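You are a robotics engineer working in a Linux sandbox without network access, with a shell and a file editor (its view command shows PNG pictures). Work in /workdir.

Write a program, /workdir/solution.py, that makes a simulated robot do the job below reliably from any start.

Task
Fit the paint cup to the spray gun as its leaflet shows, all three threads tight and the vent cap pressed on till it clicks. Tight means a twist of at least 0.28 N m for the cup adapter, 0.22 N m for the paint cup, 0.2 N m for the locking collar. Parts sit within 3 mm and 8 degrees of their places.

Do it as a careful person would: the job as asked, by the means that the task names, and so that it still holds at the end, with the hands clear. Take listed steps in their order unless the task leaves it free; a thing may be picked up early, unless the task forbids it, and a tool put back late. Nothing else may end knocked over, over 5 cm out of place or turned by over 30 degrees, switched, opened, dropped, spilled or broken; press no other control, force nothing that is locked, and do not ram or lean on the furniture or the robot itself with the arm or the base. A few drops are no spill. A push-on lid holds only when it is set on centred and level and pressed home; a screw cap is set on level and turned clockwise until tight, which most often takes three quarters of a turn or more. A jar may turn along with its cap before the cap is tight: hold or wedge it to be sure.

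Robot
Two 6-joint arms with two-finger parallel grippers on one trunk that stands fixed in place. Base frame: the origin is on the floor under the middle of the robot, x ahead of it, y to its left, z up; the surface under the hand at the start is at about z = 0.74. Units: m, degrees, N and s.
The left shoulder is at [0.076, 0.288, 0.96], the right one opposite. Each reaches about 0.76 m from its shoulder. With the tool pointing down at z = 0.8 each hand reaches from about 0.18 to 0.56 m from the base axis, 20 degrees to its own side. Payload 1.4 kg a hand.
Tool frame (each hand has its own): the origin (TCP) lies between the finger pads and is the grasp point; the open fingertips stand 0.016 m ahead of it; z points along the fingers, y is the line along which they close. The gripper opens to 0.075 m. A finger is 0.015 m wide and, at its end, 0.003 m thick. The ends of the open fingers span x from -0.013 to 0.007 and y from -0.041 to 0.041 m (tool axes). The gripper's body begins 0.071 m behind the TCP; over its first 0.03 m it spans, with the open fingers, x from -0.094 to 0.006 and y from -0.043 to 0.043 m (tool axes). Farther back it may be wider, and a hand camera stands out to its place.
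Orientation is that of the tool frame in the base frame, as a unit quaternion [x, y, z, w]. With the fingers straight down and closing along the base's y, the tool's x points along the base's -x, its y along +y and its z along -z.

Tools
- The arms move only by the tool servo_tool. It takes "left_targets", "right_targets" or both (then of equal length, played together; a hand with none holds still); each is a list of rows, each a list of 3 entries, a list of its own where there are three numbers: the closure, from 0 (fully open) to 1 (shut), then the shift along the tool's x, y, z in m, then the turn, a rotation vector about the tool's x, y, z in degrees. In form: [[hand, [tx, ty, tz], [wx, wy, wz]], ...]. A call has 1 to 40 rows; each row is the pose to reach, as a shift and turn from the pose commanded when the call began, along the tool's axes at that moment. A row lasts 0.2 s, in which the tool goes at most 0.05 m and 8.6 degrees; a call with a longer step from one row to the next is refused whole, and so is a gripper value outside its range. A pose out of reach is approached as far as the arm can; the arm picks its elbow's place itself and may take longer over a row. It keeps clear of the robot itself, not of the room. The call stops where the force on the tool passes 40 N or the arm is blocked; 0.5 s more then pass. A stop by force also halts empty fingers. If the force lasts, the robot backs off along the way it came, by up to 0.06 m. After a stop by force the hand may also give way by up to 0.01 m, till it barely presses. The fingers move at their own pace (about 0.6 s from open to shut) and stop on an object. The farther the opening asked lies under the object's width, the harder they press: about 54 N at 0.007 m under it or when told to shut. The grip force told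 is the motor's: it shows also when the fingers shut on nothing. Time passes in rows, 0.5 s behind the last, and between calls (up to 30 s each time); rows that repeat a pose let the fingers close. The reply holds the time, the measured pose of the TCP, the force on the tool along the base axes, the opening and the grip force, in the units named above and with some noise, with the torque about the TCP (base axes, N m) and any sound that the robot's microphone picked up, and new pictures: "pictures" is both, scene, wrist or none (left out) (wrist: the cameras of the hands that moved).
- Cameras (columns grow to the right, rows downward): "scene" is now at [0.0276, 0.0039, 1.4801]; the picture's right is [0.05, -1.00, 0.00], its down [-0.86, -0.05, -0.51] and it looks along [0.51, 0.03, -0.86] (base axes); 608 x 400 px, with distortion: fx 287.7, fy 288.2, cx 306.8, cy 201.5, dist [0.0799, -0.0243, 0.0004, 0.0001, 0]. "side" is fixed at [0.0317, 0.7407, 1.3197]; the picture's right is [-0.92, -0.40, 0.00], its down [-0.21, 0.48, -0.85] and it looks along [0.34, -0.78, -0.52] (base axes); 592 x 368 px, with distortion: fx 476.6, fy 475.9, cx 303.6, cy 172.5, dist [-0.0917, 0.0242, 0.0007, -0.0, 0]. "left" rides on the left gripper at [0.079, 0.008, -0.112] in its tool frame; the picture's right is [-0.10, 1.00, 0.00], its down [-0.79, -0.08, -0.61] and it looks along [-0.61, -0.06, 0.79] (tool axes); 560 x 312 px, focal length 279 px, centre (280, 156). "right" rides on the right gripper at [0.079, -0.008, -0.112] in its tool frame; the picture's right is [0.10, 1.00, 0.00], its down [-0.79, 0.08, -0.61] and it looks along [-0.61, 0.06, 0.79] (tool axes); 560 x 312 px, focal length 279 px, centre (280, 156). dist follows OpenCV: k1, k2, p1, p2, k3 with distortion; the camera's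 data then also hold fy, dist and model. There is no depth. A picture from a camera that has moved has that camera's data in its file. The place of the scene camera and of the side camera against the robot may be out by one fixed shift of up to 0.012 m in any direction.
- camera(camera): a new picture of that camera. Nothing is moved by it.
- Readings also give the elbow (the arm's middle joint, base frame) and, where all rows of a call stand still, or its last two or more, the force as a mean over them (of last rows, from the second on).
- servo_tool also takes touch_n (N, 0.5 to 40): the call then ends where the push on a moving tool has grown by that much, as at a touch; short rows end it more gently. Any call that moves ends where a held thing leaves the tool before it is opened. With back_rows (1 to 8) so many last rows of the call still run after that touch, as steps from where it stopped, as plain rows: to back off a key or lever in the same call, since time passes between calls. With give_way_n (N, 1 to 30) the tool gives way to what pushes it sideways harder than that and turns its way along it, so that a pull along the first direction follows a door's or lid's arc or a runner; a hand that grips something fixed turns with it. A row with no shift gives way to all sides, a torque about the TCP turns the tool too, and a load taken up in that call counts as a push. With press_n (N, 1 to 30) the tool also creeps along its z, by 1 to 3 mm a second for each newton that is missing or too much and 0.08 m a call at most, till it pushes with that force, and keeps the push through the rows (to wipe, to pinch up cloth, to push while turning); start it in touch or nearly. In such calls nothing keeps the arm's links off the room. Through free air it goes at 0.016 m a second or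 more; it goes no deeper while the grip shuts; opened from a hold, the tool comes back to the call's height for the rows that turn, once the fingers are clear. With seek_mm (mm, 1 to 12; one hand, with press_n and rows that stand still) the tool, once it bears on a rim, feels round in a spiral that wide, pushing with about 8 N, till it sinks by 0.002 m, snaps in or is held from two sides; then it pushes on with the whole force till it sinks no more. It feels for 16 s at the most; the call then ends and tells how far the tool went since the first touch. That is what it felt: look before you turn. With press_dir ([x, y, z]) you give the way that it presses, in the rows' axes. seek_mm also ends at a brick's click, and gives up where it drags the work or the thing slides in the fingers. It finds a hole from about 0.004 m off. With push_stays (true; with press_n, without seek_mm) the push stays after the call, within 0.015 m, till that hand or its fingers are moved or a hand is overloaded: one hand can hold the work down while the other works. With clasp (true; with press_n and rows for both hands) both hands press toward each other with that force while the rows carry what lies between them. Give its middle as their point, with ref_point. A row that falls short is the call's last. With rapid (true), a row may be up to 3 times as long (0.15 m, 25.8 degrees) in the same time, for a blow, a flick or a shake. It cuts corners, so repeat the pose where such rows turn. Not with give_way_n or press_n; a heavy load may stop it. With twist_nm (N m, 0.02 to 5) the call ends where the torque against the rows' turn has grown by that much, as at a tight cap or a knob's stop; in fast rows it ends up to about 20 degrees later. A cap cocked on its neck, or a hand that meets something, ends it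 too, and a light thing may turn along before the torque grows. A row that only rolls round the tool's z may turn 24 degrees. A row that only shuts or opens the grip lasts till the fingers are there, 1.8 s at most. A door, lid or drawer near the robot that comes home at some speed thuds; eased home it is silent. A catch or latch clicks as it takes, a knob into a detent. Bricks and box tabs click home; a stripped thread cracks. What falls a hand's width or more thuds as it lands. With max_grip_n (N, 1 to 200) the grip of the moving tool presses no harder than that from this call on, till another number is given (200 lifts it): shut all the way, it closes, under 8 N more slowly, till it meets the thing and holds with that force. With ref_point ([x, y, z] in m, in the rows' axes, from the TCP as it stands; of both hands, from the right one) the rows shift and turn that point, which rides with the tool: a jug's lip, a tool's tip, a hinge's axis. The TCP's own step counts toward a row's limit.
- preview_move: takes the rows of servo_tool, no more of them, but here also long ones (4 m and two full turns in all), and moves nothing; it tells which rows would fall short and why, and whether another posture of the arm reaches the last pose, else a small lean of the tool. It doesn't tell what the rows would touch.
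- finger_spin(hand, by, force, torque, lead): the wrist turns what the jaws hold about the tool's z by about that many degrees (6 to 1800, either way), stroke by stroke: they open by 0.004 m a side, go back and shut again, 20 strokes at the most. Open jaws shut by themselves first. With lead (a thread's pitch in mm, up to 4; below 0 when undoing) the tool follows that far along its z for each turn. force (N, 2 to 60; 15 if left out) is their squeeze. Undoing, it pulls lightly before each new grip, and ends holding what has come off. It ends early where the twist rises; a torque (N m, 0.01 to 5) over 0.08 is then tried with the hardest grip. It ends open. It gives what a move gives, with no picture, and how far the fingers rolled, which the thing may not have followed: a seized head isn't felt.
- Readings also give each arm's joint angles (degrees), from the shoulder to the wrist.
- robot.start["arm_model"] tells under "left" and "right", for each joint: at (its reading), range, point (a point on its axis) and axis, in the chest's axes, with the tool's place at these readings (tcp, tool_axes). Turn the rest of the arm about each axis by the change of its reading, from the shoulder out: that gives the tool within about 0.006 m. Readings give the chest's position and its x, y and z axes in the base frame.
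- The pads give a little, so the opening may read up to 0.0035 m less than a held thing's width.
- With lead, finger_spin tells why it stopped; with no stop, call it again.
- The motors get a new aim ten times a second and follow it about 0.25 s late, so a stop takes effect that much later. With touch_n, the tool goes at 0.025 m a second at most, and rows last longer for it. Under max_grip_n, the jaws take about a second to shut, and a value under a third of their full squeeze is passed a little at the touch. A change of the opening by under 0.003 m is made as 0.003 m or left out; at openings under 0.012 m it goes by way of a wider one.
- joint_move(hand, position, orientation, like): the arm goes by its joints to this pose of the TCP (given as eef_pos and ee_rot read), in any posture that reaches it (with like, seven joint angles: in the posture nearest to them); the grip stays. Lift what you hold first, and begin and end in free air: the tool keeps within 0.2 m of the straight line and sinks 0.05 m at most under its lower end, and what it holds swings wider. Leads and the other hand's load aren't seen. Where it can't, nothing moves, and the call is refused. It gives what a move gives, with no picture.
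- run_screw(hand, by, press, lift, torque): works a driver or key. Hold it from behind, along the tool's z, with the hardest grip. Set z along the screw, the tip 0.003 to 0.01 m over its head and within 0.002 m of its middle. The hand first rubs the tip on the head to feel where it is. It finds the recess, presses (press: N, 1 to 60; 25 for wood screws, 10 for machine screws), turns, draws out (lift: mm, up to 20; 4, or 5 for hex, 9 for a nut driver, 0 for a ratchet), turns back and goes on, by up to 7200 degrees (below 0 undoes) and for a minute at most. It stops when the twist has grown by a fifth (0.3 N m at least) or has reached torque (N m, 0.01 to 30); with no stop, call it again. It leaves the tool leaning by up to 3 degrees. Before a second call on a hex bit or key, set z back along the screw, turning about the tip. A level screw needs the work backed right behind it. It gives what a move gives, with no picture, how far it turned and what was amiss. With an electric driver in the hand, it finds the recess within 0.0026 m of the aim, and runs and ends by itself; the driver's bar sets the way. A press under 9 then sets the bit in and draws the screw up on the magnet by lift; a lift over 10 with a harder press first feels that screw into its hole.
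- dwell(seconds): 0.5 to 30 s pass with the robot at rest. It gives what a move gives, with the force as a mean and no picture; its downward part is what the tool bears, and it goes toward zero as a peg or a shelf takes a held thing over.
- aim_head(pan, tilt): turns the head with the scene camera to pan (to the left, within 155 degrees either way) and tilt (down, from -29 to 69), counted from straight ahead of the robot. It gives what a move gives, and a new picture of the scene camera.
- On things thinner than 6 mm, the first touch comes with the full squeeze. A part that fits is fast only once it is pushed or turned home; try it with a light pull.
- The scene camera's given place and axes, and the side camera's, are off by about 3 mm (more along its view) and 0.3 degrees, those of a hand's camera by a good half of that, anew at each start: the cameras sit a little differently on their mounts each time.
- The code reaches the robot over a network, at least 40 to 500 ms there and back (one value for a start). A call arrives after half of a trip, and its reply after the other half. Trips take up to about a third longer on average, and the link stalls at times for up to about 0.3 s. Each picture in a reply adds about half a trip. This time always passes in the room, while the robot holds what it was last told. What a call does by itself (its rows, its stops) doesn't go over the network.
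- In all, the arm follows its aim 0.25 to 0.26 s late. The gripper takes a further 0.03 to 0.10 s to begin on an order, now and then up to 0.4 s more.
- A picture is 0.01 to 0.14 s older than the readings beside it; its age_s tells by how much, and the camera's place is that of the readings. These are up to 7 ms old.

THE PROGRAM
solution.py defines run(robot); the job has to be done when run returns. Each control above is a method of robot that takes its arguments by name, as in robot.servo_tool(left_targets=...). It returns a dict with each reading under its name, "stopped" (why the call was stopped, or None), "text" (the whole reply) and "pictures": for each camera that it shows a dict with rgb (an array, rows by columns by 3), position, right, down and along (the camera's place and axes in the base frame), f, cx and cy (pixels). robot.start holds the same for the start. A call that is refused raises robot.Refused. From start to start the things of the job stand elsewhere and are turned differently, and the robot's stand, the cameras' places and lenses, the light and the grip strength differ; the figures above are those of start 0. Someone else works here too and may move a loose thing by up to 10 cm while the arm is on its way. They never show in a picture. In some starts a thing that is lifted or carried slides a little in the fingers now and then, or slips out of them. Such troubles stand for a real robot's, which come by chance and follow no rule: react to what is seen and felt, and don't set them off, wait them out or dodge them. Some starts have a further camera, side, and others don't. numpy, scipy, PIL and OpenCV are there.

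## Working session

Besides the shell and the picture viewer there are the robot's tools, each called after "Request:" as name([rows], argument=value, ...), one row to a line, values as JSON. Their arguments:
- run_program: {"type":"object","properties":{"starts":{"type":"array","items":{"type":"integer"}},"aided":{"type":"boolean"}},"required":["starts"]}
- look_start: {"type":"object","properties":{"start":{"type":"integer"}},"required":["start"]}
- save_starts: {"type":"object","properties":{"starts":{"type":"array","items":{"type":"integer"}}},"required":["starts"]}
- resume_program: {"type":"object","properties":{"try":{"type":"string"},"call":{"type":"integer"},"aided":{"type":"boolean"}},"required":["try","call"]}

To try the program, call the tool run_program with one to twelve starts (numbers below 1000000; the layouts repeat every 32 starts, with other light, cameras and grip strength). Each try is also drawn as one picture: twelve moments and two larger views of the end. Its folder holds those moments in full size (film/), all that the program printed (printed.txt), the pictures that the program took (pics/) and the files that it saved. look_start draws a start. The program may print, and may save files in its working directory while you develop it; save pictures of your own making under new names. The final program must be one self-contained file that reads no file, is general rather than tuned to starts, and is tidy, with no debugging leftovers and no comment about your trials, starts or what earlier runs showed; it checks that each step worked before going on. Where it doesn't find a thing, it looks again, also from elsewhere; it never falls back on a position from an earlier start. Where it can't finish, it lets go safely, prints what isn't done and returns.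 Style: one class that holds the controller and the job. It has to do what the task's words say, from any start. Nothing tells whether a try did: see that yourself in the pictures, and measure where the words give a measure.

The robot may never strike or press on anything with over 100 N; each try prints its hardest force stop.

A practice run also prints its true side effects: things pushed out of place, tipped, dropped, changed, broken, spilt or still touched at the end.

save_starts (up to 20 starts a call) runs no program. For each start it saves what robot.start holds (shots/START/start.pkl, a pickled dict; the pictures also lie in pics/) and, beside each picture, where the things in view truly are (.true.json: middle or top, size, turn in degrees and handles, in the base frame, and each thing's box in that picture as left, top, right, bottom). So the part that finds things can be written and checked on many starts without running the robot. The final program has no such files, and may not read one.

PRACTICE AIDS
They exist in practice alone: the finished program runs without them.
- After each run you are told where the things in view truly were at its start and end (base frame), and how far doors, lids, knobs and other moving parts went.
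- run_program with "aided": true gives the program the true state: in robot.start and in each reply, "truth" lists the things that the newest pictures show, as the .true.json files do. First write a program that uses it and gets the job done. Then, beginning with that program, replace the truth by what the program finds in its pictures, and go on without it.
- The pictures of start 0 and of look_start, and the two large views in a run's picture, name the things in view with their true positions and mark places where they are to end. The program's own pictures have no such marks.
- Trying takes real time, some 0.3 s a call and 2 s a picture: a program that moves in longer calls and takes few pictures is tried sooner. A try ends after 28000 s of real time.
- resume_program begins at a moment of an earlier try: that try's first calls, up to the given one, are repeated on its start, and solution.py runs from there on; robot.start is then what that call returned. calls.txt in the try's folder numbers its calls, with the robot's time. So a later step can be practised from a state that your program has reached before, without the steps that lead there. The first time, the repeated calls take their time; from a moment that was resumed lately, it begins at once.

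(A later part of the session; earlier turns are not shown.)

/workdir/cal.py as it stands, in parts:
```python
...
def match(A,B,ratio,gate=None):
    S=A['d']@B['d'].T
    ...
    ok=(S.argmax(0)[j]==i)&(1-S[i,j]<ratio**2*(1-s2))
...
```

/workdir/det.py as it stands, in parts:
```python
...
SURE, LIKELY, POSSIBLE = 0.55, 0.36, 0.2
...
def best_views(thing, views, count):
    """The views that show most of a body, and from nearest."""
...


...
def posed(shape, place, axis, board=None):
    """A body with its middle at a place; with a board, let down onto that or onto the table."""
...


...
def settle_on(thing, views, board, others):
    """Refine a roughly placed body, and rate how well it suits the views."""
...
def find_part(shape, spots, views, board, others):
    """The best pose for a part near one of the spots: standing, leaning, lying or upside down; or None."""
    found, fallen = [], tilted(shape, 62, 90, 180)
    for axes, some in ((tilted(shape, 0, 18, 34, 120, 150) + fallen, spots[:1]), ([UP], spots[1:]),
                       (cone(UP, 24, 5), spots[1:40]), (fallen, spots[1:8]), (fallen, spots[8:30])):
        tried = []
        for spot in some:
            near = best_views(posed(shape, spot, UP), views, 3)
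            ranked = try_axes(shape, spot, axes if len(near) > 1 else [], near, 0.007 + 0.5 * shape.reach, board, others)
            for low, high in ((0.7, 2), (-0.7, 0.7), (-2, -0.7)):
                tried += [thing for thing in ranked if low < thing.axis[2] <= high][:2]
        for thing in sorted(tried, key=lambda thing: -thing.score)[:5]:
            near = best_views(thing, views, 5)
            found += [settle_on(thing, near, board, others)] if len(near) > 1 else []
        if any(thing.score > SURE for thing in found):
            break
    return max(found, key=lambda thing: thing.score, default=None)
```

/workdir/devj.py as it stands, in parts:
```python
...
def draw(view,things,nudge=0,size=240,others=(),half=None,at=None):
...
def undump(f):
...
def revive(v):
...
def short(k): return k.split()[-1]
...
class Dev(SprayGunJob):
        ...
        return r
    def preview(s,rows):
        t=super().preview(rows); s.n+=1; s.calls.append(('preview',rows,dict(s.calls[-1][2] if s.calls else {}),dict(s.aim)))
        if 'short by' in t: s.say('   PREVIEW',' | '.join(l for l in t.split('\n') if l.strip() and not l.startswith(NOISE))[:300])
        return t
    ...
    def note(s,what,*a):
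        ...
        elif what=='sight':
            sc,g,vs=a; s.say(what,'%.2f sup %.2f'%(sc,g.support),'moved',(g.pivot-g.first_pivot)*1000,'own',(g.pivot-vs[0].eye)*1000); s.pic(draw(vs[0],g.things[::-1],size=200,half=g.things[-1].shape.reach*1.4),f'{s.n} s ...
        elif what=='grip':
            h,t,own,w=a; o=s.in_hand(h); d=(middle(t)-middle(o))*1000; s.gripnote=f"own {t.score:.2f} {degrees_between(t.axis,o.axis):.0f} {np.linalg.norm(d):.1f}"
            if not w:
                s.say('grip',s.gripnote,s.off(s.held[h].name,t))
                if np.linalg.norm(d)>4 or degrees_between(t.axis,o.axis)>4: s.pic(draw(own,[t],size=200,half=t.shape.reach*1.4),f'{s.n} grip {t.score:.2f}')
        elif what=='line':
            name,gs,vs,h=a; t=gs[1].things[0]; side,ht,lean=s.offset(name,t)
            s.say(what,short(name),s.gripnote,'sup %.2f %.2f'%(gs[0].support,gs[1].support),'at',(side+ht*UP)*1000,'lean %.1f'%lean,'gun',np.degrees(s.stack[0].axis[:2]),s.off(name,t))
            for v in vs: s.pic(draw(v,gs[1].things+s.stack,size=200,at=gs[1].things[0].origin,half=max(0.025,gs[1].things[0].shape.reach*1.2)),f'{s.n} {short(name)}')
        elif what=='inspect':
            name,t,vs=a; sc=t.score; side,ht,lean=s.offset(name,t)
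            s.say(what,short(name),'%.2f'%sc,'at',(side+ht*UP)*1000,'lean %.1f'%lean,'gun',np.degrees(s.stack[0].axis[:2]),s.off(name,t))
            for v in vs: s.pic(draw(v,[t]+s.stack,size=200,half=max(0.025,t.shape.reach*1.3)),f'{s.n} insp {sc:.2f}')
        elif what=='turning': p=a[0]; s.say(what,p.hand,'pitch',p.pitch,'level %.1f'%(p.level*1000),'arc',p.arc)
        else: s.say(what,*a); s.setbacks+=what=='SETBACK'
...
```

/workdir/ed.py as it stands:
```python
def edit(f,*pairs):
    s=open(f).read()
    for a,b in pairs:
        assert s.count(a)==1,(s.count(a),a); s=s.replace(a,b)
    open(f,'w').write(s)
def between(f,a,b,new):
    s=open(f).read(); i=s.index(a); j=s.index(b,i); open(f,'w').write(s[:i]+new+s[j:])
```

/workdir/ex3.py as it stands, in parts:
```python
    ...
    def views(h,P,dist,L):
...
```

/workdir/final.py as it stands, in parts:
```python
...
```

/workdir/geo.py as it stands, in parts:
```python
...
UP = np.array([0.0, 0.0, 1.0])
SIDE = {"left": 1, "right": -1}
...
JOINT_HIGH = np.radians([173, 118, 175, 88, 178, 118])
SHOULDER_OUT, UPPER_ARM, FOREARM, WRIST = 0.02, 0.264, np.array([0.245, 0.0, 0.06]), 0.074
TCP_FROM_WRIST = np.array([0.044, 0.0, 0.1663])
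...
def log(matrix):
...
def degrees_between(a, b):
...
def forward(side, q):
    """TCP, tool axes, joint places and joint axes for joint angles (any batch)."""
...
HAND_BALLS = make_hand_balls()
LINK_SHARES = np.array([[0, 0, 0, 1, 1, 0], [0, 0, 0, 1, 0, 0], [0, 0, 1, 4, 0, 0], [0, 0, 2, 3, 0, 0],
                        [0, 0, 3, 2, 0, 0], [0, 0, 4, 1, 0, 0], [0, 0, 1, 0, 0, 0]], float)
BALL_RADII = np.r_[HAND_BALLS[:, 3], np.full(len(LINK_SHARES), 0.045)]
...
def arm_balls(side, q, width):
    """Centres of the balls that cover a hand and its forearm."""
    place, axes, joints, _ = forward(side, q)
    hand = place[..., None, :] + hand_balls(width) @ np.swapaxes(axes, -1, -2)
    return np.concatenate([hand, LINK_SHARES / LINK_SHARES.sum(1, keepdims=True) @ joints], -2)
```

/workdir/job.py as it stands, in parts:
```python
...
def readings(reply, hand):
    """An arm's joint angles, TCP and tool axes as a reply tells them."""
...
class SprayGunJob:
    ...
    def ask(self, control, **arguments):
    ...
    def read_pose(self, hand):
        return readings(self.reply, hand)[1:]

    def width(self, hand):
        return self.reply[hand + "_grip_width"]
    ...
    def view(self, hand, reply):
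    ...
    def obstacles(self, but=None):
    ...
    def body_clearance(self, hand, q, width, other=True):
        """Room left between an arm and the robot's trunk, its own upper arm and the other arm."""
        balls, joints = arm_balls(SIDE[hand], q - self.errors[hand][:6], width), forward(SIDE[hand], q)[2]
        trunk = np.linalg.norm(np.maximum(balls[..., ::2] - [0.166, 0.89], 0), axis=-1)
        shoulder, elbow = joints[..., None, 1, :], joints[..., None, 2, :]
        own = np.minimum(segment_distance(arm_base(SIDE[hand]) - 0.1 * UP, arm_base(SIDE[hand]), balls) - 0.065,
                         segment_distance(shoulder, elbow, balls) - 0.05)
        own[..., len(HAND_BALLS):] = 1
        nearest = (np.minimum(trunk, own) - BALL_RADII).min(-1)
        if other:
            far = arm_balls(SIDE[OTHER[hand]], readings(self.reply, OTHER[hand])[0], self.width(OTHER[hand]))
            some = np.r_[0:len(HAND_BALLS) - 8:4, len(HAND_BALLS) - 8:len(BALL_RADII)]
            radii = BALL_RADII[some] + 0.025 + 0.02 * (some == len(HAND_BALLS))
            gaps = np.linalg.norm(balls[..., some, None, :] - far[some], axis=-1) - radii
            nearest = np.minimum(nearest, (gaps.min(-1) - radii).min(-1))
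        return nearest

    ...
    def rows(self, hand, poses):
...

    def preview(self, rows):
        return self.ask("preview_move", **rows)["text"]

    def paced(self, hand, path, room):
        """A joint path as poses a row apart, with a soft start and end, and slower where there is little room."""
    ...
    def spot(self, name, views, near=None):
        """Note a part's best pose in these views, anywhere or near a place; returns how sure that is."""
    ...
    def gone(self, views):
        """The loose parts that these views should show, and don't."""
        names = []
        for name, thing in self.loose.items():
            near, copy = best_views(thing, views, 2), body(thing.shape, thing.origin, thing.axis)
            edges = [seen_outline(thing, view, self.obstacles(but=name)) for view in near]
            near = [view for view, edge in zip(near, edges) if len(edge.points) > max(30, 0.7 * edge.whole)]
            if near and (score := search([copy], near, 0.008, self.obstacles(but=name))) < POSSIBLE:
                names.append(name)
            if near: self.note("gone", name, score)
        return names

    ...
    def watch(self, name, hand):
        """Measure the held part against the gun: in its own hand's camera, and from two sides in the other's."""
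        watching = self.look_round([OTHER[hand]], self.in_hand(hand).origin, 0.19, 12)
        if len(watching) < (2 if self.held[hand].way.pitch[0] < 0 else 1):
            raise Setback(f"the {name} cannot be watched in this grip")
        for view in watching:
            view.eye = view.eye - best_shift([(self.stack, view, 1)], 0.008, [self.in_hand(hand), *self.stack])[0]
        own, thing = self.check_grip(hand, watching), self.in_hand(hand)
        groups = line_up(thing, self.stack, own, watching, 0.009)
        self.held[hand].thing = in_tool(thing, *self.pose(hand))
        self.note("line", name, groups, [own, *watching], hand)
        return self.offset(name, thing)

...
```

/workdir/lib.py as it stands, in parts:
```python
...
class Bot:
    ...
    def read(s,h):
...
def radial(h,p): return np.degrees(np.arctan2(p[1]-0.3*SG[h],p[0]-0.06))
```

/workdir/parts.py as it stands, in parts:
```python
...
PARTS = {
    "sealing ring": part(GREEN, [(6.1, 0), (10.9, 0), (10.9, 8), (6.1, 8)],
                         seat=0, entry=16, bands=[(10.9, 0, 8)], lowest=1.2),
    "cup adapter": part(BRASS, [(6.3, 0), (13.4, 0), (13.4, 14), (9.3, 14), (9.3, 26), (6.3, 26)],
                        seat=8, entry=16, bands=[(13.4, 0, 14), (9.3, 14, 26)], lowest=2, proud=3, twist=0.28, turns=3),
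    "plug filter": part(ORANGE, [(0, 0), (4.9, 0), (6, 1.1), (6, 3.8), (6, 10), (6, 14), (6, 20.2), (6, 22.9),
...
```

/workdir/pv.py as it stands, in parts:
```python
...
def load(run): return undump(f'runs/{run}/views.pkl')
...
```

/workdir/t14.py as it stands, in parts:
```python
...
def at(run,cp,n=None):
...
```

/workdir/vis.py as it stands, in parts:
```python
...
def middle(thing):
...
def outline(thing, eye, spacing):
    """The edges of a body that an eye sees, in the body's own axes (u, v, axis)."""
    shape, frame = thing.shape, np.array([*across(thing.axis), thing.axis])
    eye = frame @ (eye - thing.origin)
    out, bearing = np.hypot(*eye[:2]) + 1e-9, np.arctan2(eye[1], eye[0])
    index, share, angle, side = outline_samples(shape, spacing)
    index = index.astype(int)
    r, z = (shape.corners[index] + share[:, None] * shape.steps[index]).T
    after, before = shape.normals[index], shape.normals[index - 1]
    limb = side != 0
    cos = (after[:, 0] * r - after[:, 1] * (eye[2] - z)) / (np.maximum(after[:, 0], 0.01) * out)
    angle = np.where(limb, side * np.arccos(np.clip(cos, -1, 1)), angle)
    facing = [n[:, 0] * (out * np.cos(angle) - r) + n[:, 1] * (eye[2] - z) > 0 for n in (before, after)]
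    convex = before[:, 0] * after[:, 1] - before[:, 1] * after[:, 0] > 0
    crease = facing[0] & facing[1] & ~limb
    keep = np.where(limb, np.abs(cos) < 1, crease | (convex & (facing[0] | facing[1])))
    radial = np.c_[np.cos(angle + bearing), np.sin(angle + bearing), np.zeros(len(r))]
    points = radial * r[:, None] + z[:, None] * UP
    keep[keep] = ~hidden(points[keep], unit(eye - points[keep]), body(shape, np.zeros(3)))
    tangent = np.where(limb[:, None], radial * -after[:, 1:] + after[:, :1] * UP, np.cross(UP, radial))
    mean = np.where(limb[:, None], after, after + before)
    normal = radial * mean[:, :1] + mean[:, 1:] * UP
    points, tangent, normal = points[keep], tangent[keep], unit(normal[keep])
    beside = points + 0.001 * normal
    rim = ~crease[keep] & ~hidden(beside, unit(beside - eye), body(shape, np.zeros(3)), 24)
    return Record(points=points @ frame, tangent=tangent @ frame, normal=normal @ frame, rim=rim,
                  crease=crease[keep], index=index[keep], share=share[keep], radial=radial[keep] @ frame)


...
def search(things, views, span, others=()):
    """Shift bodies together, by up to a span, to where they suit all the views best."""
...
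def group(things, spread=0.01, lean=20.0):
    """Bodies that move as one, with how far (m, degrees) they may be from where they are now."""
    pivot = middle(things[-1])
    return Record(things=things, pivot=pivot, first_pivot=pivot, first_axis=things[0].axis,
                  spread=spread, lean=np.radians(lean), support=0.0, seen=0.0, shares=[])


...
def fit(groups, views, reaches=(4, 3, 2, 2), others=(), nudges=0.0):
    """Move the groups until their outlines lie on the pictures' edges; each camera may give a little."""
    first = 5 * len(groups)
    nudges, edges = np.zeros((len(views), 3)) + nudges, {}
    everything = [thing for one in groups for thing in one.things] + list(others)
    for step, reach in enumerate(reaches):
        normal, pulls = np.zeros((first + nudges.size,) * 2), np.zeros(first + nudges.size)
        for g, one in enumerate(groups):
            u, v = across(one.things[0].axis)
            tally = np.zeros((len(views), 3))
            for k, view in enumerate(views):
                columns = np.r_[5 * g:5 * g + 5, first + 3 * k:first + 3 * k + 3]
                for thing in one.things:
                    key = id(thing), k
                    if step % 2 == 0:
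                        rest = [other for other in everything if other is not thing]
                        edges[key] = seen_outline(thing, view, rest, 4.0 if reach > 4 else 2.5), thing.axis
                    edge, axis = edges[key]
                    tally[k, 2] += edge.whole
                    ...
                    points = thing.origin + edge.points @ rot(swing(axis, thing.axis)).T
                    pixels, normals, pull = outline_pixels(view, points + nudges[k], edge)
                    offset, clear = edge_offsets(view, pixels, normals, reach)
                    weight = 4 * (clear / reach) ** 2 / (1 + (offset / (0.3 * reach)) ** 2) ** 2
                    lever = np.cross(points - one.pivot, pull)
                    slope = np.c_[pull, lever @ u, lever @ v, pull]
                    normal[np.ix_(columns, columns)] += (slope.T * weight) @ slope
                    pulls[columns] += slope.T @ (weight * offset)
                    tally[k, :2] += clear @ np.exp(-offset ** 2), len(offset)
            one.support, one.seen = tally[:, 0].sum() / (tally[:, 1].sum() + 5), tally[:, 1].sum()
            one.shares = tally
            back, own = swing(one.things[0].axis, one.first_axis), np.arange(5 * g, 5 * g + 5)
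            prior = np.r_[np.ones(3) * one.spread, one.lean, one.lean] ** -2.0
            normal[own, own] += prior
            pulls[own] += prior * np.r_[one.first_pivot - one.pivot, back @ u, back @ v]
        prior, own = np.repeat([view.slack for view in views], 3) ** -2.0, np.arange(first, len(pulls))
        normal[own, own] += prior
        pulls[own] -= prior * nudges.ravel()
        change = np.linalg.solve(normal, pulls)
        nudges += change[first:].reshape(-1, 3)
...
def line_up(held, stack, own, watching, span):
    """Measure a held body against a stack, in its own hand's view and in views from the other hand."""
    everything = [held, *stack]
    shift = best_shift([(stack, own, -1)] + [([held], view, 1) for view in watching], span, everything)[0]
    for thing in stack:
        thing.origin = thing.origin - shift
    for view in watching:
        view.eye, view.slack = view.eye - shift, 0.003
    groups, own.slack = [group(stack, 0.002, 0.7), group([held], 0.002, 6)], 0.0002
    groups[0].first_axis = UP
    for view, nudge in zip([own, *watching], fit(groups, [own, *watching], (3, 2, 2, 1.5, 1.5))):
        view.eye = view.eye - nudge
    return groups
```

```bash
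cd /workdir && cat > t15.py <<'E'
from t14 import *
import glob,re
FULL={short(k):k for k in PARTS}; FULL['cup']='paint cup'
def events():
    for f in sorted(glob.glob('runs/02[2-7]_start*/log.txt')):
        run=f.split('/')[1]
        for l in open(f):
            m=re.match(r'\[(\d+) \d+\] close (\w+) ([\d.]+) \[([^\]]*)\] tilt (\d+) vs truth .* tilt (\d+)',l)
            if m and int(m[6])>45 and not PARTS[FULL[m[2]]].shape.two_way: yield run,int(m[1]),FULL[m[2]],float(m[3]),np.array(m[4].split(),float)/1000,int(m[5]),int(m[6])
if __name__=='__main__':
  cache={}; ims=[]
  ev=list(events()); print(len(ev))
  for run,n,name,score,rel,tilt,true in ev[int(sys.argv[1])::2]:
    try:
        if run not in cache: cache={run:undump(f'runs/{run}/views.pkl')}
        cps=sorted(int(re.findall(r'cp(\d+)',f)[0]) for f in glob.glob(f'runs/{run}/cp*.pkl')); cp=max([c for c in cps if c<=n] or cps[:1])
        j=at(run,cp); vs=[revive(copy.copy(v)) for v in cache[run] if v.n<=n][-2:] if 0 else [revive(copy.copy(v)) for v in [v for v in cache[run] if v.n<=n][-2:]]
    except Exception as e: print(run,e); continue
    j.loose=dict(vs[-1].loose); j.stack=vs[-1].stack
    for v in vs: v.blocks=j.blocks
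    near=middle(j.loose[name]) if name in j.loose else j.stack[0].origin+rel
    sc=j.spot(name,vs,near); t=j.loose.get(name)
    if t is None: print(run,n,name,'none'); continue
    oth=j.obstacles(but=name)
    f=settle_on(posed(t.shape,middle(t),-t.axis,j.board),best_views(t,vs,5),j.board,oth)
    print(run,n,short(name),'log %.2f now %.2f flipped %.2f'%(score,sc,f.score),'tilt %.0f/%.0f true %d'%(degrees_between(t.axis,UP),degrees_between(f.axis,UP),true),'angle %.0f'%degrees_between(t.axis,f.axis),'<<<' if f.score>sc else '',flush=True)
E
(OMP_NUM_THREADS=1 python t15.py 0 > tmp/f0.txt 2>&1 & OMP_NUM_THREADS=1 python t15.py 1 > tmp/f1.txt 2>&1; wait); cat tmp/f0.txt tmp/f1.txt | sort | cut -c1-130
```

```text
022_start2 1115 cup liner none
022_start2 1157 liner log 0.52 now 0.52 flipped 0.30 tilt 180/1 true 180 angle 180 
022_start2 1186 liner log 0.62 now 0.62 flipped 0.29 tilt 85/99 true 85 angle 175 
022_start2 382 cup log 0.50 now 0.51 flipped 0.24 tilt 91/75 true 90 angle 161 
022_start2 410 cup log 0.75 now 0.75 flipped 0.25 tilt 91/81 true 90 angle 171 
022_start2 62 cup log 0.53 now 0.53 flipped 0.25 tilt 91/75 true 90 angle 158 
022_start4 1008 cup log 0.27 now 0.29 flipped 0.20 tilt 94/99 true 91 angle 161 
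022_start4 1025 cup log 0.23 now 0.23 flipped 0.20 tilt 12/167 true 91 angle 178 
022_start4 1061 cup log 0.36 now 0.36 flipped 0.18 tilt 91/88 true 91 angle 175 
022_start4 425 cup log 0.19 now 0.22 flipped 0.14 tilt 62/128 true 91 angle 170 
022_start4 442 cup log 0.37 now 0.37 flipped 0.22 tilt 91/65 true 91 angle 151 
022_start4 456 cup log 0.29 now 0.29 flipped 0.19 tilt 93/91 true 91 angle 175 
022_start4 473 paint cup none
022_start4 509 cup log 0.19 now 0.24 flipped 0.21 tilt 108/74 true 91 angle 174 
022_start4 567 cup log 0.28 now 0.34 flipped 0.20 tilt 91/71 true 91 angle 161 
022_start4 581 cup log 0.29 now 0.29 flipped 0.22 tilt 93/83 true 91 angle 176 
022_start4 598 cup log 0.22 now 0.24 flipped 0.17 tilt 77/109 true 91 angle 162 
022_start4 634 cup log 0.22 now 0.22 flipped 0.18 tilt 5/175 true 91 angle 180 
022_start4 692 cup log 0.28 now 0.28 flipped 0.21 tilt 86/87 true 91 angle 171 
022_start4 706 cup log 0.25 now 0.25 flipped 0.18 tilt 60/130 true 91 angle 168 
022_start4 721 cup log 0.34 now 0.34 flipped 0.20 tilt 90/94 true 91 angle 172 
022_start4 753 cup log 0.21 now 0.21 flipped 0.17 tilt 25/152 true 91 angle 167 
022_start4 813 cup log 0.20 now 0.25 flipped 0.17 tilt 56/122 true 91 angle 169 
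022_start4 825 cup log 0.20 now 0.23 flipped 0.22 tilt 102/63 true 91 angle 157 
022_start4 840 cup log 0.31 now 0.31 flipped 0.22 tilt 93/93 true 91 angle 173 
022_start4 854 paint cup none
022_start4 871 cup log 0.21 now 0.21 flipped 0.16 tilt 17/176 true 91 angle 164 
022_start4 905 cup log 0.25 now 0.25 flipped 0.16 tilt 86/107 true 91 angle 164 
022_start4 965 cup log 0.24 now 0.36 flipped 0.19 tilt 91/98 true 91 angle 158 
022_start4 979 cup log 0.25 now 0.32 flipped 0.19 tilt 91/103 true 91 angle 158 
022_start4 994 cup log 0.37 now 0.37 flipped 0.21 tilt 91/85 true 91 angle 175 
022_start7 364 cup log 0.37 now 0.37 flipped 0.22 tilt 91/72 true 90 angle 163 
022_start7 379 cup log 0.49 now 0.49 flipped 0.22 tilt 90/73 true 90 angle 157 
022_start7 406 cup log 0.66 now 0.66 flipped 0.23 tilt 90/87 true 90 angle 177 
022_start7 68 cup log 0.35 now 0.35 flipped 0.24 tilt 90/80 true 90 angle 170 
022_start7 83 cup log 0.40 now 0.40 flipped 0.21 tilt 91/91 true 90 angle 173 
022_start7 935 cap log 0.89 now 0.89 flipped 0.84 tilt 179/0 true 180 angle 179 
022_start7 966 cap log 0.75 now 0.75 flipped 0.68 tilt 90/93 true 90 angle 176 
023_start0 632 cup liner none
023_start0 647 liner log 0.46 now 0.47 flipped 0.29 tilt 180/0 true 180 angle 180 
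023_start0 679 liner log 0.54 now 0.54 flipped 0.23 tilt 86/104 true 86 angle 169 
023_start21 1240 cap log 0.77 now 0.77 flipped 0.72 tilt 90/91 true 90 angle 179 
023_start23 1213 cap log 0.88 now 0.88 flipped 0.84 tilt 179/1 true 180 angle 179 
023_start23 1245 cap log 0.74 now 0.74 flipped 0.61 tilt 90/94 true 90 angle 175 
023_start26 349 cup log 0.55 now 0.55 flipped 0.24 tilt 60/100 true 60 angle 157 
023_start26 62 cup log 0.53 now 0.53 flipped 0.20 tilt 60/98 true 60 angle 151 
023_start26 844 cap log 0.90 now 0.90 flipped 0.84 tilt 178/2 true 180 angle 179 
023_start26 850 cap log 0.88 now 0.88 flipped 0.83 tilt 178/1 true 180 angle 180 
023_start26 856 cap log 0.88 now 0.88 flipped 0.83 tilt 178/1 true 180 angle 180 
023_start26 862 cap log 0.88 now 0.88 flipped 0.85 tilt 178/1 true 180 angle 179 
023_start26 868 cap log 0.90 now 0.90 flipped 0.85 tilt 178/1 true 180 angle 180 
023_start26 874 cap log 0.87 now 0.87 flipped 0.82 tilt 178/2 true 180 angle 180 
023_start26 880 cap log 0.88 now 0.88 flipped 0.81 tilt 178/1 true 180 angle 180 
023_start29 437 cup log 0.49 now 0.49 flipped 0.23 tilt 92/79 true 90 angle 169 
023_start29 468 cup log 0.66 now 0.66 flipped 0.20 tilt 90/90 true 90 angle 175 
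023_start29 70 cup log 0.54 now 0.54 flipped 0.22 tilt 92/100 true 90 angle 162 
023_start5 479 cup log 0.51 now 0.51 flipped 0.24 tilt 70/92 true 70 angle 160 
023_start5 510 cup log 0.64 now 0.64 flipped 0.20 tilt 90/69 true 90 angle 158 
023_start5 68 cup log 0.62 now 0.62 flipped 0.25 tilt 71/98 true 70 angle 162 
025_start226 400 cup log 0.58 now 0.58 flipped 0.21 tilt 91/76 true 90 angle 164 
025_start226 431 cup log 0.63 now 0.63 flipped 0.19 tilt 91/74 true 90 angle 157 
025_start226 70 cup log 0.58 now 0.58 flipped 0.22 tilt 91/106 true 90 angle 162 
025_start231 1009 cap log 0.72 now 0.72 flipped 0.64 tilt 90/93 true 90 angle 176 
025_start231 455 cup log 0.40 now 0.40 flipped 0.21 tilt 90/86 true 90 angle 175 
025_start231 484 cup log 0.53 now 0.54 flipped 0.18 tilt 89/73 true 90 angle 162 
025_start231 62 cup log 0.54 now 0.54 flipped 0.25 tilt 91/72 true 90 angle 162 
025_start231 979 cap log 0.95 now 0.95 flipped 0.89 tilt 179/1 true 180 angle 180 
025_start238 390 cup adapter none
025_start238 422 adapter log 0.25 now 0.25 flipped 0.09 tilt 123/63 true 90 angle 157 
025_start238 480 adapter log 0.25 now 0.25 flipped 0.27 tilt 95/107 true 90 angle 152 <<<
025_start238 489 cup adapter none
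025_start238 504 adapter log 0.29 now 0.31 flipped 0.23 tilt 30/138 true 90 angle 167 
025_start238 538 adapter log 0.29 now 0.29 flipped 0.22 tilt 44/155 true 90 angle 161 
025_start238 547 adapter log 0.29 now 0.29 flipped 0.22 tilt 117/64 true 90 angle 157 
025_start238 562 adapter log 0.29 now 0.29 flipped 0.24 tilt 79/93 true 90 angle 171 
025_start238 596 adapter log 0.29 now 0.29 flipped 0.24 tilt 45/160 true 90 angle 152 
025_start238 626 adapter log 0.20 now 0.28 flipped 0.17 tilt 24/136 true 90 angle 158 
025_start238 641 adapter log 0.25 now 0.26 flipped 0.22 tilt 26/157 true 90 angle 174 
025_start238 675 adapter log 0.27 now 0.29 flipped 0.22 tilt 28/159 true 90 angle 173 
025_start238 689 adapter log 0.27 now 0.27 flipped 0.18 tilt 111/75 true 90 angle 173 
025_start238 704 adapter log 0.21 now 0.30 flipped 0.11 tilt 77/104 true 90 angle 159 
025_start238 738 adapter log 0.26 now 0.26 flipped 0.12 tilt 97/104 true 90 angle 159 
025_start238 754 adapter log 0.29 now 0.30 flipped 0.25 tilt 19/147 true 90 angle 166 
025_start238 769 adapter log 0.30 now 0.30 flipped 0.26 tilt 32/158 true 90 angle 161 
025_start238 787 adapter log 0.31 now 0.31 flipped 0.27 tilt 120/57 true 90 angle 175 
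025_start238 802 adapter log 0.27 now 0.27 flipped 0.21 tilt 24/136 true 90 angle 159 
025_start238 836 adapter log 0.27 now 0.27 flipped 0.20 tilt 158/29 true 90 angle 173 
025_start250 403 cup log 0.60 now 0.60 flipped 0.24 tilt 60/99 true 60 angle 157 
025_start250 62 cup log 0.58 now 0.58 flipped 0.23 tilt 60/100 true 60 angle 155 
025_start250 878 cap log 0.86 now 0.86 flipped 0.79 tilt 180/1 true 180 angle 180 
025_start250 915 cap log 0.70 now 0.70 flipped 0.56 tilt 86/103 true 85 angle 171 
026_start270 1048 cup log 0.23 now 0.23 flipped 0.21 tilt 83/97 true 90 angle 180 
026_start270 1054 cup log 0.21 now 0.21 flipped 0.19 tilt 88/87 true 90 angle 175 
026_start270 1069 cup log 0.22 now 0.23 flipped 0.25 tilt 86/85 true 90 angle 169 <<<
026_start270 1101 cup log 0.20 now 0.26 flipped 0.23 tilt 101/78 true 90 angle 180 
026_start270 1161 cup log 0.21 now 0.21 flipped 0.15 tilt 37/131 true 90 angle 167 
026_start270 471 paint cup none
026_start270 486 cup log 0.18 now 0.25 flipped 0.20 tilt 90/90 true 90 angle 180 
026_start270 518 cup log 0.22 now 0.22 flipped 0.17 tilt 8/163 true 90 angle 162 
026_start270 576 cup log 0.24 now 0.25 flipped 0.24 tilt 68/128 true 90 angle 160 
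026_start270 588 cup log 0.23 now 0.23 flipped 0.17 tilt 18/159 true 90 angle 163 
026_start270 605 paint cup none
026_start270 637 cup log 0.24 now 0.24 flipped 0.21 tilt 146/44 true 90 angle 160 
026_start270 695 cup log 0.23 now 0.23 flipped 0.13 tilt 90/92 true 90 angle 178 
026_start270 701 cup log 0.26 now 0.26 flipped 0.21 tilt 67/100 true 90 angle 166 
026_start270 716 cup log 0.24 now 0.25 flipped 0.19 tilt 47/147 true 90 angle 157 
026_start270 750 cup log 0.22 now 0.22 flipped 0.16 tilt 13/170 true 90 angle 168 
026_start270 808 cup log 0.21 now 0.22 flipped 0.19 tilt 56/140 true 90 angle 159 
026_start270 820 cup log 0.20 now 0.23 flipped 0.16 tilt 87/91 true 90 angle 178 
026_start270 835 cup log 0.22 now 0.28 flipped 0.15 tilt 57/142 true 90 angle 161 
026_start270 869 cup log 0.24 now 0.24 flipped 0.20 tilt 86/84 true 90 angle 168 
026_start270 927 cup log 0.21 now 0.21 flipped 0.19 tilt 84/71 true 90 angle 150 
026_start270 939 cup log 0.25 now 0.26 flipped 0.18 tilt 90/90 true 90 angle 175 
026_start270 956 cup log 0.18 now 0.22 flipped 0.19 tilt 92/91 true 90 angle 176 
026_start270 988 cup log 0.22 now 0.22 flipped 0.16 tilt 14/167 true 90 angle 166 
026_start283 504 cup log 0.57 now 0.57 flipped 0.24 tilt 92/79 true 90 angle 168 
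026_start283 535 cup log 0.76 now 0.76 flipped 0.21 tilt 90/76 true 90 angle 164 
026_start283 62 cup log 0.55 now 0.55 flipped 0.23 tilt 92/79 true 90 angle 169 
026_start284 408 cup log 0.53 now 0.53 flipped 0.27 tilt 92/100 true 90 angle 163 
026_start284 443 cup log 0.74 now 0.74 flipped 0.23 tilt 90/90 true 90 angle 180 
026_start284 62 cup log 0.53 now 0.53 flipped 0.27 tilt 92/97 true 90 angle 163 
027_start293 547 cup log 0.56 now 0.56 flipped 0.23 tilt 70/93 true 70 angle 160 
027_start293 579 cup log 0.62 now 0.62 flipped 0.21 tilt 90/84 true 90 angle 166 
027_start293 68 cup log 0.62 now 0.62 flipped 0.25 tilt 71/96 true 70 angle 161 
027_start293 744 liner log 0.61 now 0.61 flipped 0.39 tilt 86/95 true 86 angle 179 
027_start293 774 liner log 0.69 now 0.69 flipped 0.30 tilt 84/84 true 86 angle 167 
027_start309 1208 cap log 0.81 now 0.81 flipped 0.66 tilt 90/85 true 90 angle 173 
027_start309 889 strainer log 0.70 now 0.70 flipped 0.45 tilt 90/90 true 90 angle 180 
027_start311 1274 cap log 0.76 now 0.76 flipped 0.68 tilt 91/92 true 90 angle 176 
027_start311 1289 cap log 0.70 now 0.70 flipped 0.66 tilt 89/91 true 90 angle 180 
027_start311 928 cap log 0.89 now 0.89 flipped 0.84 tilt 179/1 true 180 angle 178 
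027_start311 957 cap log 0.61 now 0.61 flipped 0.72 tilt 94/90 true 90 angle 175 <<<
027_start317 400 cup log 0.55 now 0.55 flipped 0.23 tilt 92/100 true 90 angle 168 
027_start317 433 cup log 0.60 now 0.60 flipped 0.18 tilt 90/76 true 90 angle 164 
027_start317 70 cup log 0.55 now 0.55 flipped 0.21 tilt 92/70 true 90 angle 161 
135
135
```

```bash
cd /workdir && sed -e "s/int(m\[6\])>45/int(m[6])<=45/; s/02\[2-7\]/02[67]/" t15.py > t16.py && (OMP_NUM_THREADS=1 timeout 560 python t16.py 0 > tmp/f0.txt 2>&1 & OMP_NUM_THREADS=1 timeout 560 python t16.py 1 > tmp/f1.txt 2>&1; wait); cat tmp/f0.txt tmp/f1.txt | wc -l; head -1 tmp/f0.txt; cat tmp/f0.txt tmp/f1.txt | awk '$9!="" && $7-$9<0.08' | sort | cut -c1-130
```

```text
183
181
026_start281 1095 cap log 0.86 now 0.86 flipped 0.78 tilt 1/180 true 0 angle 180 
027_start270 1054 cap log 0.81 now 0.81 flipped 0.74 tilt 1/180 true 0 angle 180 
027_start270 74 liner log 0.23 now 0.23 flipped 0.18 tilt 15/157 true 0 angle 173 
027_start288 942 cap log 0.72 now 0.72 flipped 0.65 tilt 31/150 true 30 angle 179 
027_start293 1129 cap log 0.82 now 0.82 flipped 0.75 tilt 1/180 true 0 angle 179 
027_start306 94 cap log 0.79 now 0.79 flipped 0.72 tilt 1/179 true 0 angle 179 
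```

```bash
cd /workdir && cp job.py old/job_027b.py && cp geo.py old/geo_027.py && cp det.py old/det_027.py && cp vis.py old/vis_027.py && cat > tmp/z3.py <<'E'
import sys; sys.path.insert(0,'/workdir')
from devj import *
import glob
def balls(side,q,w):
    b=arm_balls(side,q,w); _,_,J,H=forward(side,q)
    return np.vstack([b,0.87*J[4]+0.13*J[3]+0.065*side*H[4]])
RAD=np.r_[BALL_RADII,0.045]; nh=len(HAND_BALLS)
def gaps(r):
    L,Rr=(balls(SIDE[h],readings(r,h)[0],r[h+'_grip_width']) for h in SIDE)
    G=np.linalg.norm(L[:,None]-Rr,axis=-1)-RAD[:,None]-RAD
    extra=0.02*(np.arange(len(RAD))==nh)
    return G[:-1,:-1].min(),(G-extra-extra[:,None])[:-1,:-1].min(),G.min(),np.array(np.unravel_index(G.argmin(),G.shape))-nh
low=[]
for f in sorted(glob.glob('/workdir/runs/02[3-7]_start*/calls.pkl')):
    calls=pickle.load(open(f,'rb'))
    for n,(c,k,r,aim) in enumerate(calls):
        if c=='preview' or 'text' not in r: continue
        if 'other arm' in r['text']:
            g=gaps(r); print(f.split('/')[3],n+1,np.array(g[:3])*1000,g[3],re.search(r'\(([^()]*other arm[^()]*)\)',r['text'])[1][:70])
        elif '027' in f and k.get('pictures'):
            g=gaps(r)
            if g[2]<0.09: low.append(g[:3])
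low=np.array(low)*1000; print(len(low),np.percentile(low,[0,1,5,10,25,50],axis=0))
E
OMP_NUM_THREADS=1 python tmp/z3.py
```

```text
023_start26 142 [43.3 43.3  8.5] [  7 -29] arm near the other arm
023_start26 144 [37.5 37.5  2.8] [  7 -29] row 2: the arm would meet the other arm; short by 0.006 m and 2.0 degr
023_start9 150 [40.9 40.9  4.3] [  7 -29] row 2: the arm would meet the other arm; short by 0.009 m and 1.0 degr
023_start9 152 [41.1 41.1  4.4] [  7 -29] row 1: the arm would meet the other arm; short by 0.012 m and 1.0 degr
023_start9 154 [41.1 41.1  4.4] [  7 -29] row 1: the arm would meet the other arm; short by 0.012 m and 1.0 degr
025_start225 626 [46.7 40.6 -8.8] [  7 -40] row 1: the arm would meet the other arm; short by 0.005 m and 1.0 degr
025_start227 485 [56.  50.4  0.2] [  7 -29] arm near the other arm
025_start227 489 [54.8 50.  -0.4] [  7 -29] row 2: the arm would meet the other arm; short by 0.016 m and 2.0 degr
025_start227 492 [54.8 50.  -0.4] [  7 -29] row 1: the arm would meet the other arm; short by 0.004 m and 1.0 degr
025_start232 591 [49.7 47.9 -2.6] [  7 -29] arm near the other arm
025_start232 595 [49.  47.3 -3.2] [  7 -29] row 2: the arm would meet the other arm; short by 0.005 m and 2.0 degr
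025_start232 622 [42.  41.5 -4.3] [  7 -29] row 1: the arm would meet the other arm; short by 0.009 m and 0.0 degr
025_start234 918 [37.1 33.4 -8.3] [  7 -40] row 2: the arm would meet the other arm; short by 0.012 m and 0.0 degr
025_start240 316 [30.2 30.2 -1.9] [  7 -30] row 6: the arm would meet the other arm; short by 0.001 m and 4.0 degr
025_start240 327 [22.8 22.8  0.4] [  7 -40] row 8: the arm would meet the other arm; short by 0.002 m and 4.0 degr
025_start240 338 [22.8 22.8 -0.5] [  7 -40] row 4: the arm would meet the other arm; short by 0.003 m and 4.0 degr
025_start240 349 [23.1 23.1 -0.8] [  7 -40] row 4: the arm would meet the other arm; short by 0.003 m and 4.0 degr
025_start240 359 [22.4 22.4 -3.4] [  7 -40] row 4: the arm would meet the other arm; short by 0.003 m and 1.0 degr
025_start240 389 [50.3 47.8  0. ] [  7 -29] row 3: the arm would meet the other arm; short by 0.003 m and 0.0 degr
025_start240 405 [27.3 27.3 -5. ] [  7 -40] arm near the other arm
025_start240 409 [27.3 27.3 -5. ] [  7 -40] row 2: the arm would meet the other arm; short by 0.006 m and 2.0 degr
025_start240 425 [27.  27.  -5.1] [  7 -40] row 2: the arm would meet the other arm; short by 0.005 m and 1.0 degr
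025_start240 428 [26.6 26.6 -5.4] [  7 -40] row 2: the arm would meet the other arm; short by 0.008 m and 2.0 degr
025_start240 431 [26.6 26.6 -5.6] [  7 -40] row 2: the arm would meet the other arm; short by 0.007 m and 2.0 degr
025_start250 141 [38.1 38.1  1.8] [  7 -29] arm near the other arm
025_start250 144 [35.5 35.5 -0.2] [  7 -29] row 2: the arm would meet the other arm; short by 0.005 m and 1.0 degr
025_start250 147 [35.9 35.9 -0.2] [  7 -29] row 1: the arm would meet the other arm; short by 0.004 m and 1.0 degr
026_start280 509 [19.6 19.6  3. ] [  7 -40] row 2: the arm would meet the other arm; short by 0.004 m and 0.0 degr
026_start280 511 [22.7 22.7  2.3] [  7 -40] row 1: the arm would meet the other arm; short by 0.007 m and 2.0 degr
838 [[24.4 24.4  9.2]
 [35.4 35.4 21. ]
 [46.7 46.7 37.2]
 [50.5 50.5 47. ]
 [57.4 56.9 56.2]
 [64.2 61.9 63.1]]
```

```bash
cd /workdir && grep -n "LINK_SHARES" *.py | grep -v "^solution\|^old" ; grep -n "note(\|show(\|checkpoint(" job.py | cut -c1-170; grep -n "\.shares\|\.seen\b\|\.support\|\.whole\|\.crease\|\.index\b\|\.share\b\|\.radial\|\.rim\b" geo.py vis.py slf.py parts.py det.py job.py | cut -c1-170
```

```text
geo.py:159:LINK_SHARES = np.array([[0, 0, 0, 1, 1, 0], [0, 0, 0, 1, 0, 0], [0, 0, 1, 4, 0, 0], [0, 0, 2, 3, 0, 0],
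geo.py:161:BALL_RADII = np.r_[HAND_BALLS[:, 3], np.full(len(LINK_SHARES), 0.045)]
geo.py:162:FINGERTIPS = np.r_[HAND_BALLS[:, 2] > 0, np.zeros(len(LINK_SHARES), bool)]
geo.py:173:    return np.concatenate([hand, LINK_SHARES / LINK_SHARES.sum(1, keepdims=True) @ joints], -2)
419:            self.note("inlet", inlet, support, len(points))
442:        self.note("spot", name, thing, views, near is not None)
478:            if near: self.note("gone", name, score)
586:        self.note("plan", self.last_grip, total.min(), picking[best])
639:        self.note("sight", score, seen, [own, *views])
658:        self.show(hand, "shut")
683:        self.note("grip", hand, thing, own, watching)
714:            self.show(hand, f"sink {beyond * 1000:.1f}")
783:            self.note("later", name, now, later)
827:        self.note("line", name, groups, [own, *watching], hand)
845:            self.show(hand, "  hover")
859:            self.show(hand, f"dab {left}")
912:        self.note("inspect", name, thing, views)
965:        self.note("turning", plan)
979:                self.show(hand, f"turn {turned:.0f} tw {self.twist(hand):.2f}")
997:            self.show(hand, f"tight {plan.arc - self.room_to_turn(plan):.1f} tw {twists[-1] + friction:.2f}")
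1016:            self.show(hand, f"press {force} {(self.pose(hand)[0] + self.pose(hand)[1] @ PUSHING_TIP - top()) * 1000}")
1028:        self.note("SETBACK", setback)
1091:                self.checkpoint()
vis.py:167:    keep, edge.whole = in_sight(view, points), len(points)
vis.py:205:        return np.zeros((2 * radius + 1,) * 2, np.float32), 0, edge.whole
vis.py:211:             (pixels - 1.5 * normals, 2, 0.2 + 0.2 * edge.rim), (pixels + 2 * normals, 2, -0.3 * edge.rim)]
vis.py:219:    return cv2.matchTemplate(patch, stencil, cv2.TM_CCORR), len(pixels), edge.whole
vis.py:309:                    tally[k, 2] += edge.whole
vis.py:321:            one.support, one.seen = tally[:, 0].sum() / (tally[:, 1].sum() + 5), tally[:, 1].sum()
vis.py:322:            one.shares = tally
slf.py:89:    arms = [list(SIDE).index(view.camera) for view in views]
det.py:57:    return things[0], seen.support
job.py:475:            near = [view for view, edge in zip(near, edges) if len(edge.points) > max(30, 0.7 * edge.whole)]
job.py:496:        names, turn = list(PARTS), list(PARTS).index(name)
job.py:561:            picking[list(SIDE).index(failed.hand)] += 3 * np.exp(3 * (np.einsum("...ij,ij", frames, failed.axes) - 3))
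job.py:631:        if sum(len(edge.points) for edge in edges) < 0.2 * sum(edge.whole for edge in edges):
job.py:720:        grip, arm = self.held[hand], list(SIDE).index(hand)
job.py:808:        costs = self.seating_costs(name, way)[list(SIDE).index(hand), 0] - hinges @ pointing(-45 * SIDE[hand], 0)[:, 1]
```

```bash
cd /workdir && cat > tmp/e1.py <<'E'
import sys; sys.path.insert(0,'/workdir')
from ed import *
edit('geo.py',
("[0, 0, 3, 2, 0, 0], [0, 0, 4, 1, 0, 0], [0, 0, 1, 0, 0, 0]], float)","[0, 0, 3, 2, 0, 0], [0, 0, 4, 1, 0, 0], [0, 0, 1, 0, 0, 0], [0, 0, 0, 1, 7, 0]], float)"),
("WRIST = 0.02, 0.264, np.array([0.245, 0.0, 0.06]), 0.074","WRIST, MOTOR_OUT = 0.02, 0.264, np.array([0.245, 0.0, 0.06]), 0.074, 0.065"),
('''    """Centres of the balls that cover a hand and its forearm."""
    place, axes, joints, _ = forward(side, q)
''','''    """Centres of the balls that cover a hand, its forearm and, last, the motor that juts out at its wrist."""
    place, axes, joints, hinges = forward(side, q)
'''),
('''    return np.concatenate([hand, LINK_SHARES / LINK_SHARES.sum(1, keepdims=True) @ joints], -2)
''','''    links = LINK_SHARES / LINK_SHARES.sum(1, keepdims=True) @ joints
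    links[..., -1, :] += MOTOR_OUT * side * hinges[..., 4, :]
    return np.concatenate([hand, links], -2)
'''))
edit('vis.py',
('''    return Record(points=points @ frame, tangent=tangent @ frame, normal=normal @ frame, rim=rim,
                  crease=crease[keep], index=index[keep], share=share[keep], radial=radial[keep] @ frame)
''','''    return Record(points=points @ frame, tangent=tangent @ frame, normal=normal @ frame, rim=rim)
'''),
('''    return Record(things=things, pivot=pivot, first_pivot=pivot, first_axis=things[0].axis,
                  spread=spread, lean=np.radians(lean), support=0.0, seen=0.0, shares=[])
''','''    return Record(things=things, pivot=pivot, first_pivot=pivot, first_axis=things[0].axis,
                  spread=spread, lean=np.radians(lean), support=0.0)
'''),
('''            tally = np.zeros((len(views), 3))
''','''            matched, count = 0.0, 5
'''),
('''                    tally[k, 2] += edge.whole
''',''),
('''                    tally[k, :2] += clear @ np.exp(-offset ** 2), len(offset)
            one.support, one.seen = tally[:, 0].sum() / (tally[:, 1].sum() + 5), tally[:, 1].sum()
            one.shares = tally
''','''                    matched, count = matched + clear @ np.exp(-offset ** 2), count + len(offset)
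            one.support = matched / count
'''),
('''        view.eye = view.eye - nudge
    return groups
''','''        view.eye = view.eye - nudge
'''))
edit('det.py',
('''    return max(found, key=lambda thing: thing.score, default=None)
''','''    best = max(found, key=lambda thing: thing.score, default=None)
    if best is None or shape.two_way:
        return best
    flipped = settle_on(posed(shape, middle(best), -best.axis, board), best_views(best, views, 5) or views, board, others)
    return flipped if flipped.score > best.score else best
'''))
edit('job.py',
("radii = BALL_RADII[some] + 0.025 + 0.02 * (some == len(HAND_BALLS))","radii = BALL_RADII[some] + 0.025 * (some < some[-1])"),
("if near and (score := search([copy], near, 0.008, self.obstacles(but=name))) < POSSIBLE:","if near and search([copy], near, 0.008, self.obstacles(but=name)) < POSSIBLE:"),
('''            if near: self.note("gone", name, score)
''',''),
("        groups = line_up(thing, self.stack, own, watching, 0.009)","        line_up(thing, self.stack, own, watching, 0.009)"),
('self.note("line", name, groups, [own, *watching], hand)','self.note("line", name, thing, [own, *watching], hand)'),
('''            short = re.search(r"short: row ([\\d ]+)", self.preview(self.rows(hand, poses[::-1][::len(poses) // 40 + 1][::-1])))
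''','''            preview = self.ask("preview_move", **self.rows(hand, poses[::-1][::len(poses) // 40 + 1][::-1]))
            short = re.search(r"short: row ([\\d ]+)", preview["text"])
'''),
('''    def preview(self, rows):
        return self.ask("preview_move", **rows)["text"]

''',''))
edit('devj.py',
('''    def preview(s,rows):
        t=super().preview(rows); s.n+=1;''','''    def ask(s,c,**rows):
        r=super().ask(c,**rows)
        if c!='preview_move': return r
        t=r['text']; s.n+=1;'''),
('''[:300])
        return t
''','''[:300])
        return r
'''),
("name,gs,vs,h=a; t=gs[1].things[0];","name,t,vs,h=a;"),
("'sup %.2f %.2f'%(gs[0].support,gs[1].support),'at'","'at'"),
("draw(v,gs[1].things+s.stack,size=200,at=gs[1].things[0].origin,half=max(0.025,gs[1].things[0].shape.reach*1.2))","draw(v,[t]+s.stack,size=200,at=t.origin,half=max(0.025,t.shape.reach*1.2))"))
E
python tmp/e1.py && cat > unused.py <<'E'
"""Poor man's pyflakes: names assigned or defined but never read."""
import ast,sys,re,collections
src=open(sys.argv[1]).read(); tree=ast.parse(src)
loads=collections.Counter(n.id for n in ast.walk(tree) if isinstance(n,ast.Name) and isinstance(n.ctx,ast.Load))
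attrs=collections.Counter(n.attr for n in ast.walk(tree) if isinstance(n,ast.Attribute) and isinstance(n.ctx,ast.Load))
for n in tree.body:
    names=[n.name] if isinstance(n,(ast.FunctionDef,ast.ClassDef)) else [x.id for x in ast.walk(n) if isinstance(x,ast.Name) and isinstance(x.ctx,ast.Store)] if isinstance(n,ast.Assign) else [a.asname or a.name for a in n.names] if isinstance(n,(ast.Import,ast.ImportFrom)) else []
    for k in names:
        if not loads[k]: print('global unused',k)
glob=set(dir(__builtins__))
for n in tree.body:
    if isinstance(n,(ast.FunctionDef,ast.ClassDef)): glob.add(n.name)
    elif isinstance(n,(ast.Import,ast.ImportFrom)): glob|={a.asname or a.name for a in n.names}
    else: glob|={x.id for x in ast.walk(n) if isinstance(x,ast.Name) and isinstance(x.ctx,ast.Store)}
fs=[n for n in tree.body if isinstance(n,ast.FunctionDef)]
meth=set()
for c in tree.body:
    if isinstance(c,ast.ClassDef):
        for m in c.body:
            if isinstance(m,ast.FunctionDef):
                fs.append(m); meth.add(m.name)
                if not attrs[m.name] and m.name!='__init__': print('method unused',m.name)
for f in fs:
    st={x.id for x in ast.walk(f) if isinstance(x,ast.Name) and isinstance(x.ctx,ast.Store)}|{a.arg for a in ast.walk(f) if isinstance(a,ast.arg)}|{x.name for x in ast.walk(f) if isinstance(x,(ast.FunctionDef,ast.ExceptHandler)) and x is not f and x.name}
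    ld={x.id for x in ast.walk(f) if isinstance(x,ast.Name) and isinstance(x.ctx,ast.Load)}
    for k in st-ld-{'_','self'}: print('local unused',f.name,k)
    for k in ld-st-glob: print('UNDEFINED',f.name,k)
stores={n.attr for n in ast.walk(tree) if isinstance(n,ast.Attribute) and isinstance(n.ctx,ast.Store)}
rec={k.arg for n in ast.walk(tree) if isinstance(n,ast.Call) and getattr(n.func,'id','')=='Record' for k in n.keywords}
for k in (stores|rec):
    if not attrs[k]: print('attribute never read',k)
for n in ast.walk(tree):
    if isinstance(n,ast.Attribute) and getattr(n.value,'id','')=='self' and n.attr not in meth|stores: print('UNDEFINED self.',n.attr)
print('long lines',[i+1 for i,l in enumerate(src.split('\n')) if len(l)>120])
E
python final.py && python unused.py solution.py
```

```text
1986 lines; longest 127
global unused run
long lines [696, 730, 881, 893, 904, 1148, 1248, 1413, 1419, 1423, 1455, 1505, 1507, 1518, 1822]
```

```bash
cd /workdir && awk 'length>120 {print FILENAME":"FNR": "$0}' geo.py vis.py slf.py parts.py det.py job.py | grep -v "self.show\|self.note"; head -30 d7.py
```

```text
parts.py:55:                       seat=22, entry=34, bands=[(25.7, 23, 62), (13.1, 0, 12)], lowest=26, proud=4, twist=0.22, turns=2),
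det.py:22:         column, row = np.clip(np.round(project(view, points[seen])), 0, np.array(view.rgb.shape[1::-1]) - 1).astype(int).T
det.py:173:     scores[free] = votes(views, points[free], lambda view: tinted(view, shape.colour)) * (1 - 2 * np.maximum(beside[free], 0))
det.py:185:             ranked = try_axes(shape, spot, axes if len(near) > 1 else [], near, 0.007 + 0.5 * shape.reach, board, others)
det.py:196:     flipped = settle_on(posed(shape, middle(best), -best.axis, board), best_views(best, views, 5) or views, board, others)
job.py:243:             if np.linalg.norm(place - here) < within + leeway and np.linalg.norm(log(axes @ now.T)) < 0.02 + 10 * leeway:
job.py:343:         merit = (np.minimum.accumulate(room).clip(max=0.004) + 0.1 * room.clip(max=0.018) - 0.005 * np.abs(lengths - 0.03)
job.py:510:             slack = np.minimum(self.slack(hand, q), self.slack(hand, self.solve(hand, places[index] + 0.03 * UP, axes[index])))
job.py:516:             gaps, own = self.room_distance(balls, things) - BALL_RADII, self.body_clearance(hand, q, widths[clear], False)
job.py:520:             strained = (shortfall(slack, 15) + 2 * shortfall(slack, 5) + lean[index] / 30 + shortfall(40, lean[index] + 1) * 8
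job.py:552:         wide, narrow = (self.grip_costs(grips, thing, play, self.obstacles(but=name)) for play in (PICK_PLAY, TIGHT_PLAY))
job.py:603:                     gap = (self.room_distance(self.balls(hand, q[:, i], 0.0), others) - BALL_RADII)[:, ~FINGERTIPS].min()
job.py:605:                         plans.append(Record(hand=hand, place=places[i], axes=frames[i], shift=shift, cost=cost - 300 * gap))
job.py:616:         merit = 2 * np.log(arcs + 1e-3) - (grips.pitch / 20 + 2 * shortfall(grips.contact, 0.016) - grips.level)[:, None]
job.py:929:             torques.append((self.reply[hand + "_torque"] + np.cross(lever, self.reply[hand + "_ft_force"])) @ inlet.axis)
from det import *
from d0 import *
from d2 import room
from tools import truth
import glob
RUNS=sorted(r[5:] for r in glob.glob('runs/020_*')+glob.glob('runs/021_*'))
def sphere(step,low=0,high=180):
    return [a for t in np.arange(low,high+1,step) for a in cone(UP,t,max(1,int(round(360*np.sin(np.radians(t))/step))))]
def scene(run):
    vs,sc,e,T=survey(run); T={**truth(int(run.split('start')[1])%32),**T}
    inlet,blocks,ref=undump(f'runs/{run}/ref.pkl')
    for v in vs: v.blocks=blocks
    return vs,inlet,blocks,ref,T,e
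if __name__=='__main__':
  for run in RUNS[int(sys.argv[1])::2]:
    vs,sc,e,T=survey(run); T={**truth(int(run.split('start')[1])%32),**T}
    pts=undump(f'runs/{run}/points.pkl') if os.path.exists(f'runs/{run}/points.pkl') else calibrate(vs)[1]
    inlet,sup,heading,blocks=room(vs,pts); g=np.array(T['spray gun']['centre']); off=inlet.origin-g-[0,0.017,0.046]
    for v in vs: v.blocks=blocks
    ref={}; out=[]
    for k,kit in PARTS.items():
        sh=kit.shape; c=np.array(T[k]['centre'])+off; near=best_views(body(sh,c-sh.middle*UP),vs,6); t=T[k]['tilt']
        cands=[]
        for a in cone(UP,t,1 if t in(0,180) else int(10+50*np.sin(np.radians(t)))):
            b=body(sh,c-sh.middle*a,a); b.score=search([b],near,0.006) if near else 0; cands.append(b)
        b=max(cands,key=lambda b:b.score)
        if near: fit([group([b],0.003,4)],near); b.score=rating(b,near,[])
        ref[k]=b; out.append(f"{k.split()[-1][:4]} {t} n{len(near)} {b.score:.2f} h{height_over_ground(b,blocks[0])*1000:.1f}")
    dump((inlet,blocks,ref),f'runs/{run}/ref.pkl'); print(run[9:],len(pts),off*1000,'%.2f'%sup,'|'.join(out),flush=True)
```

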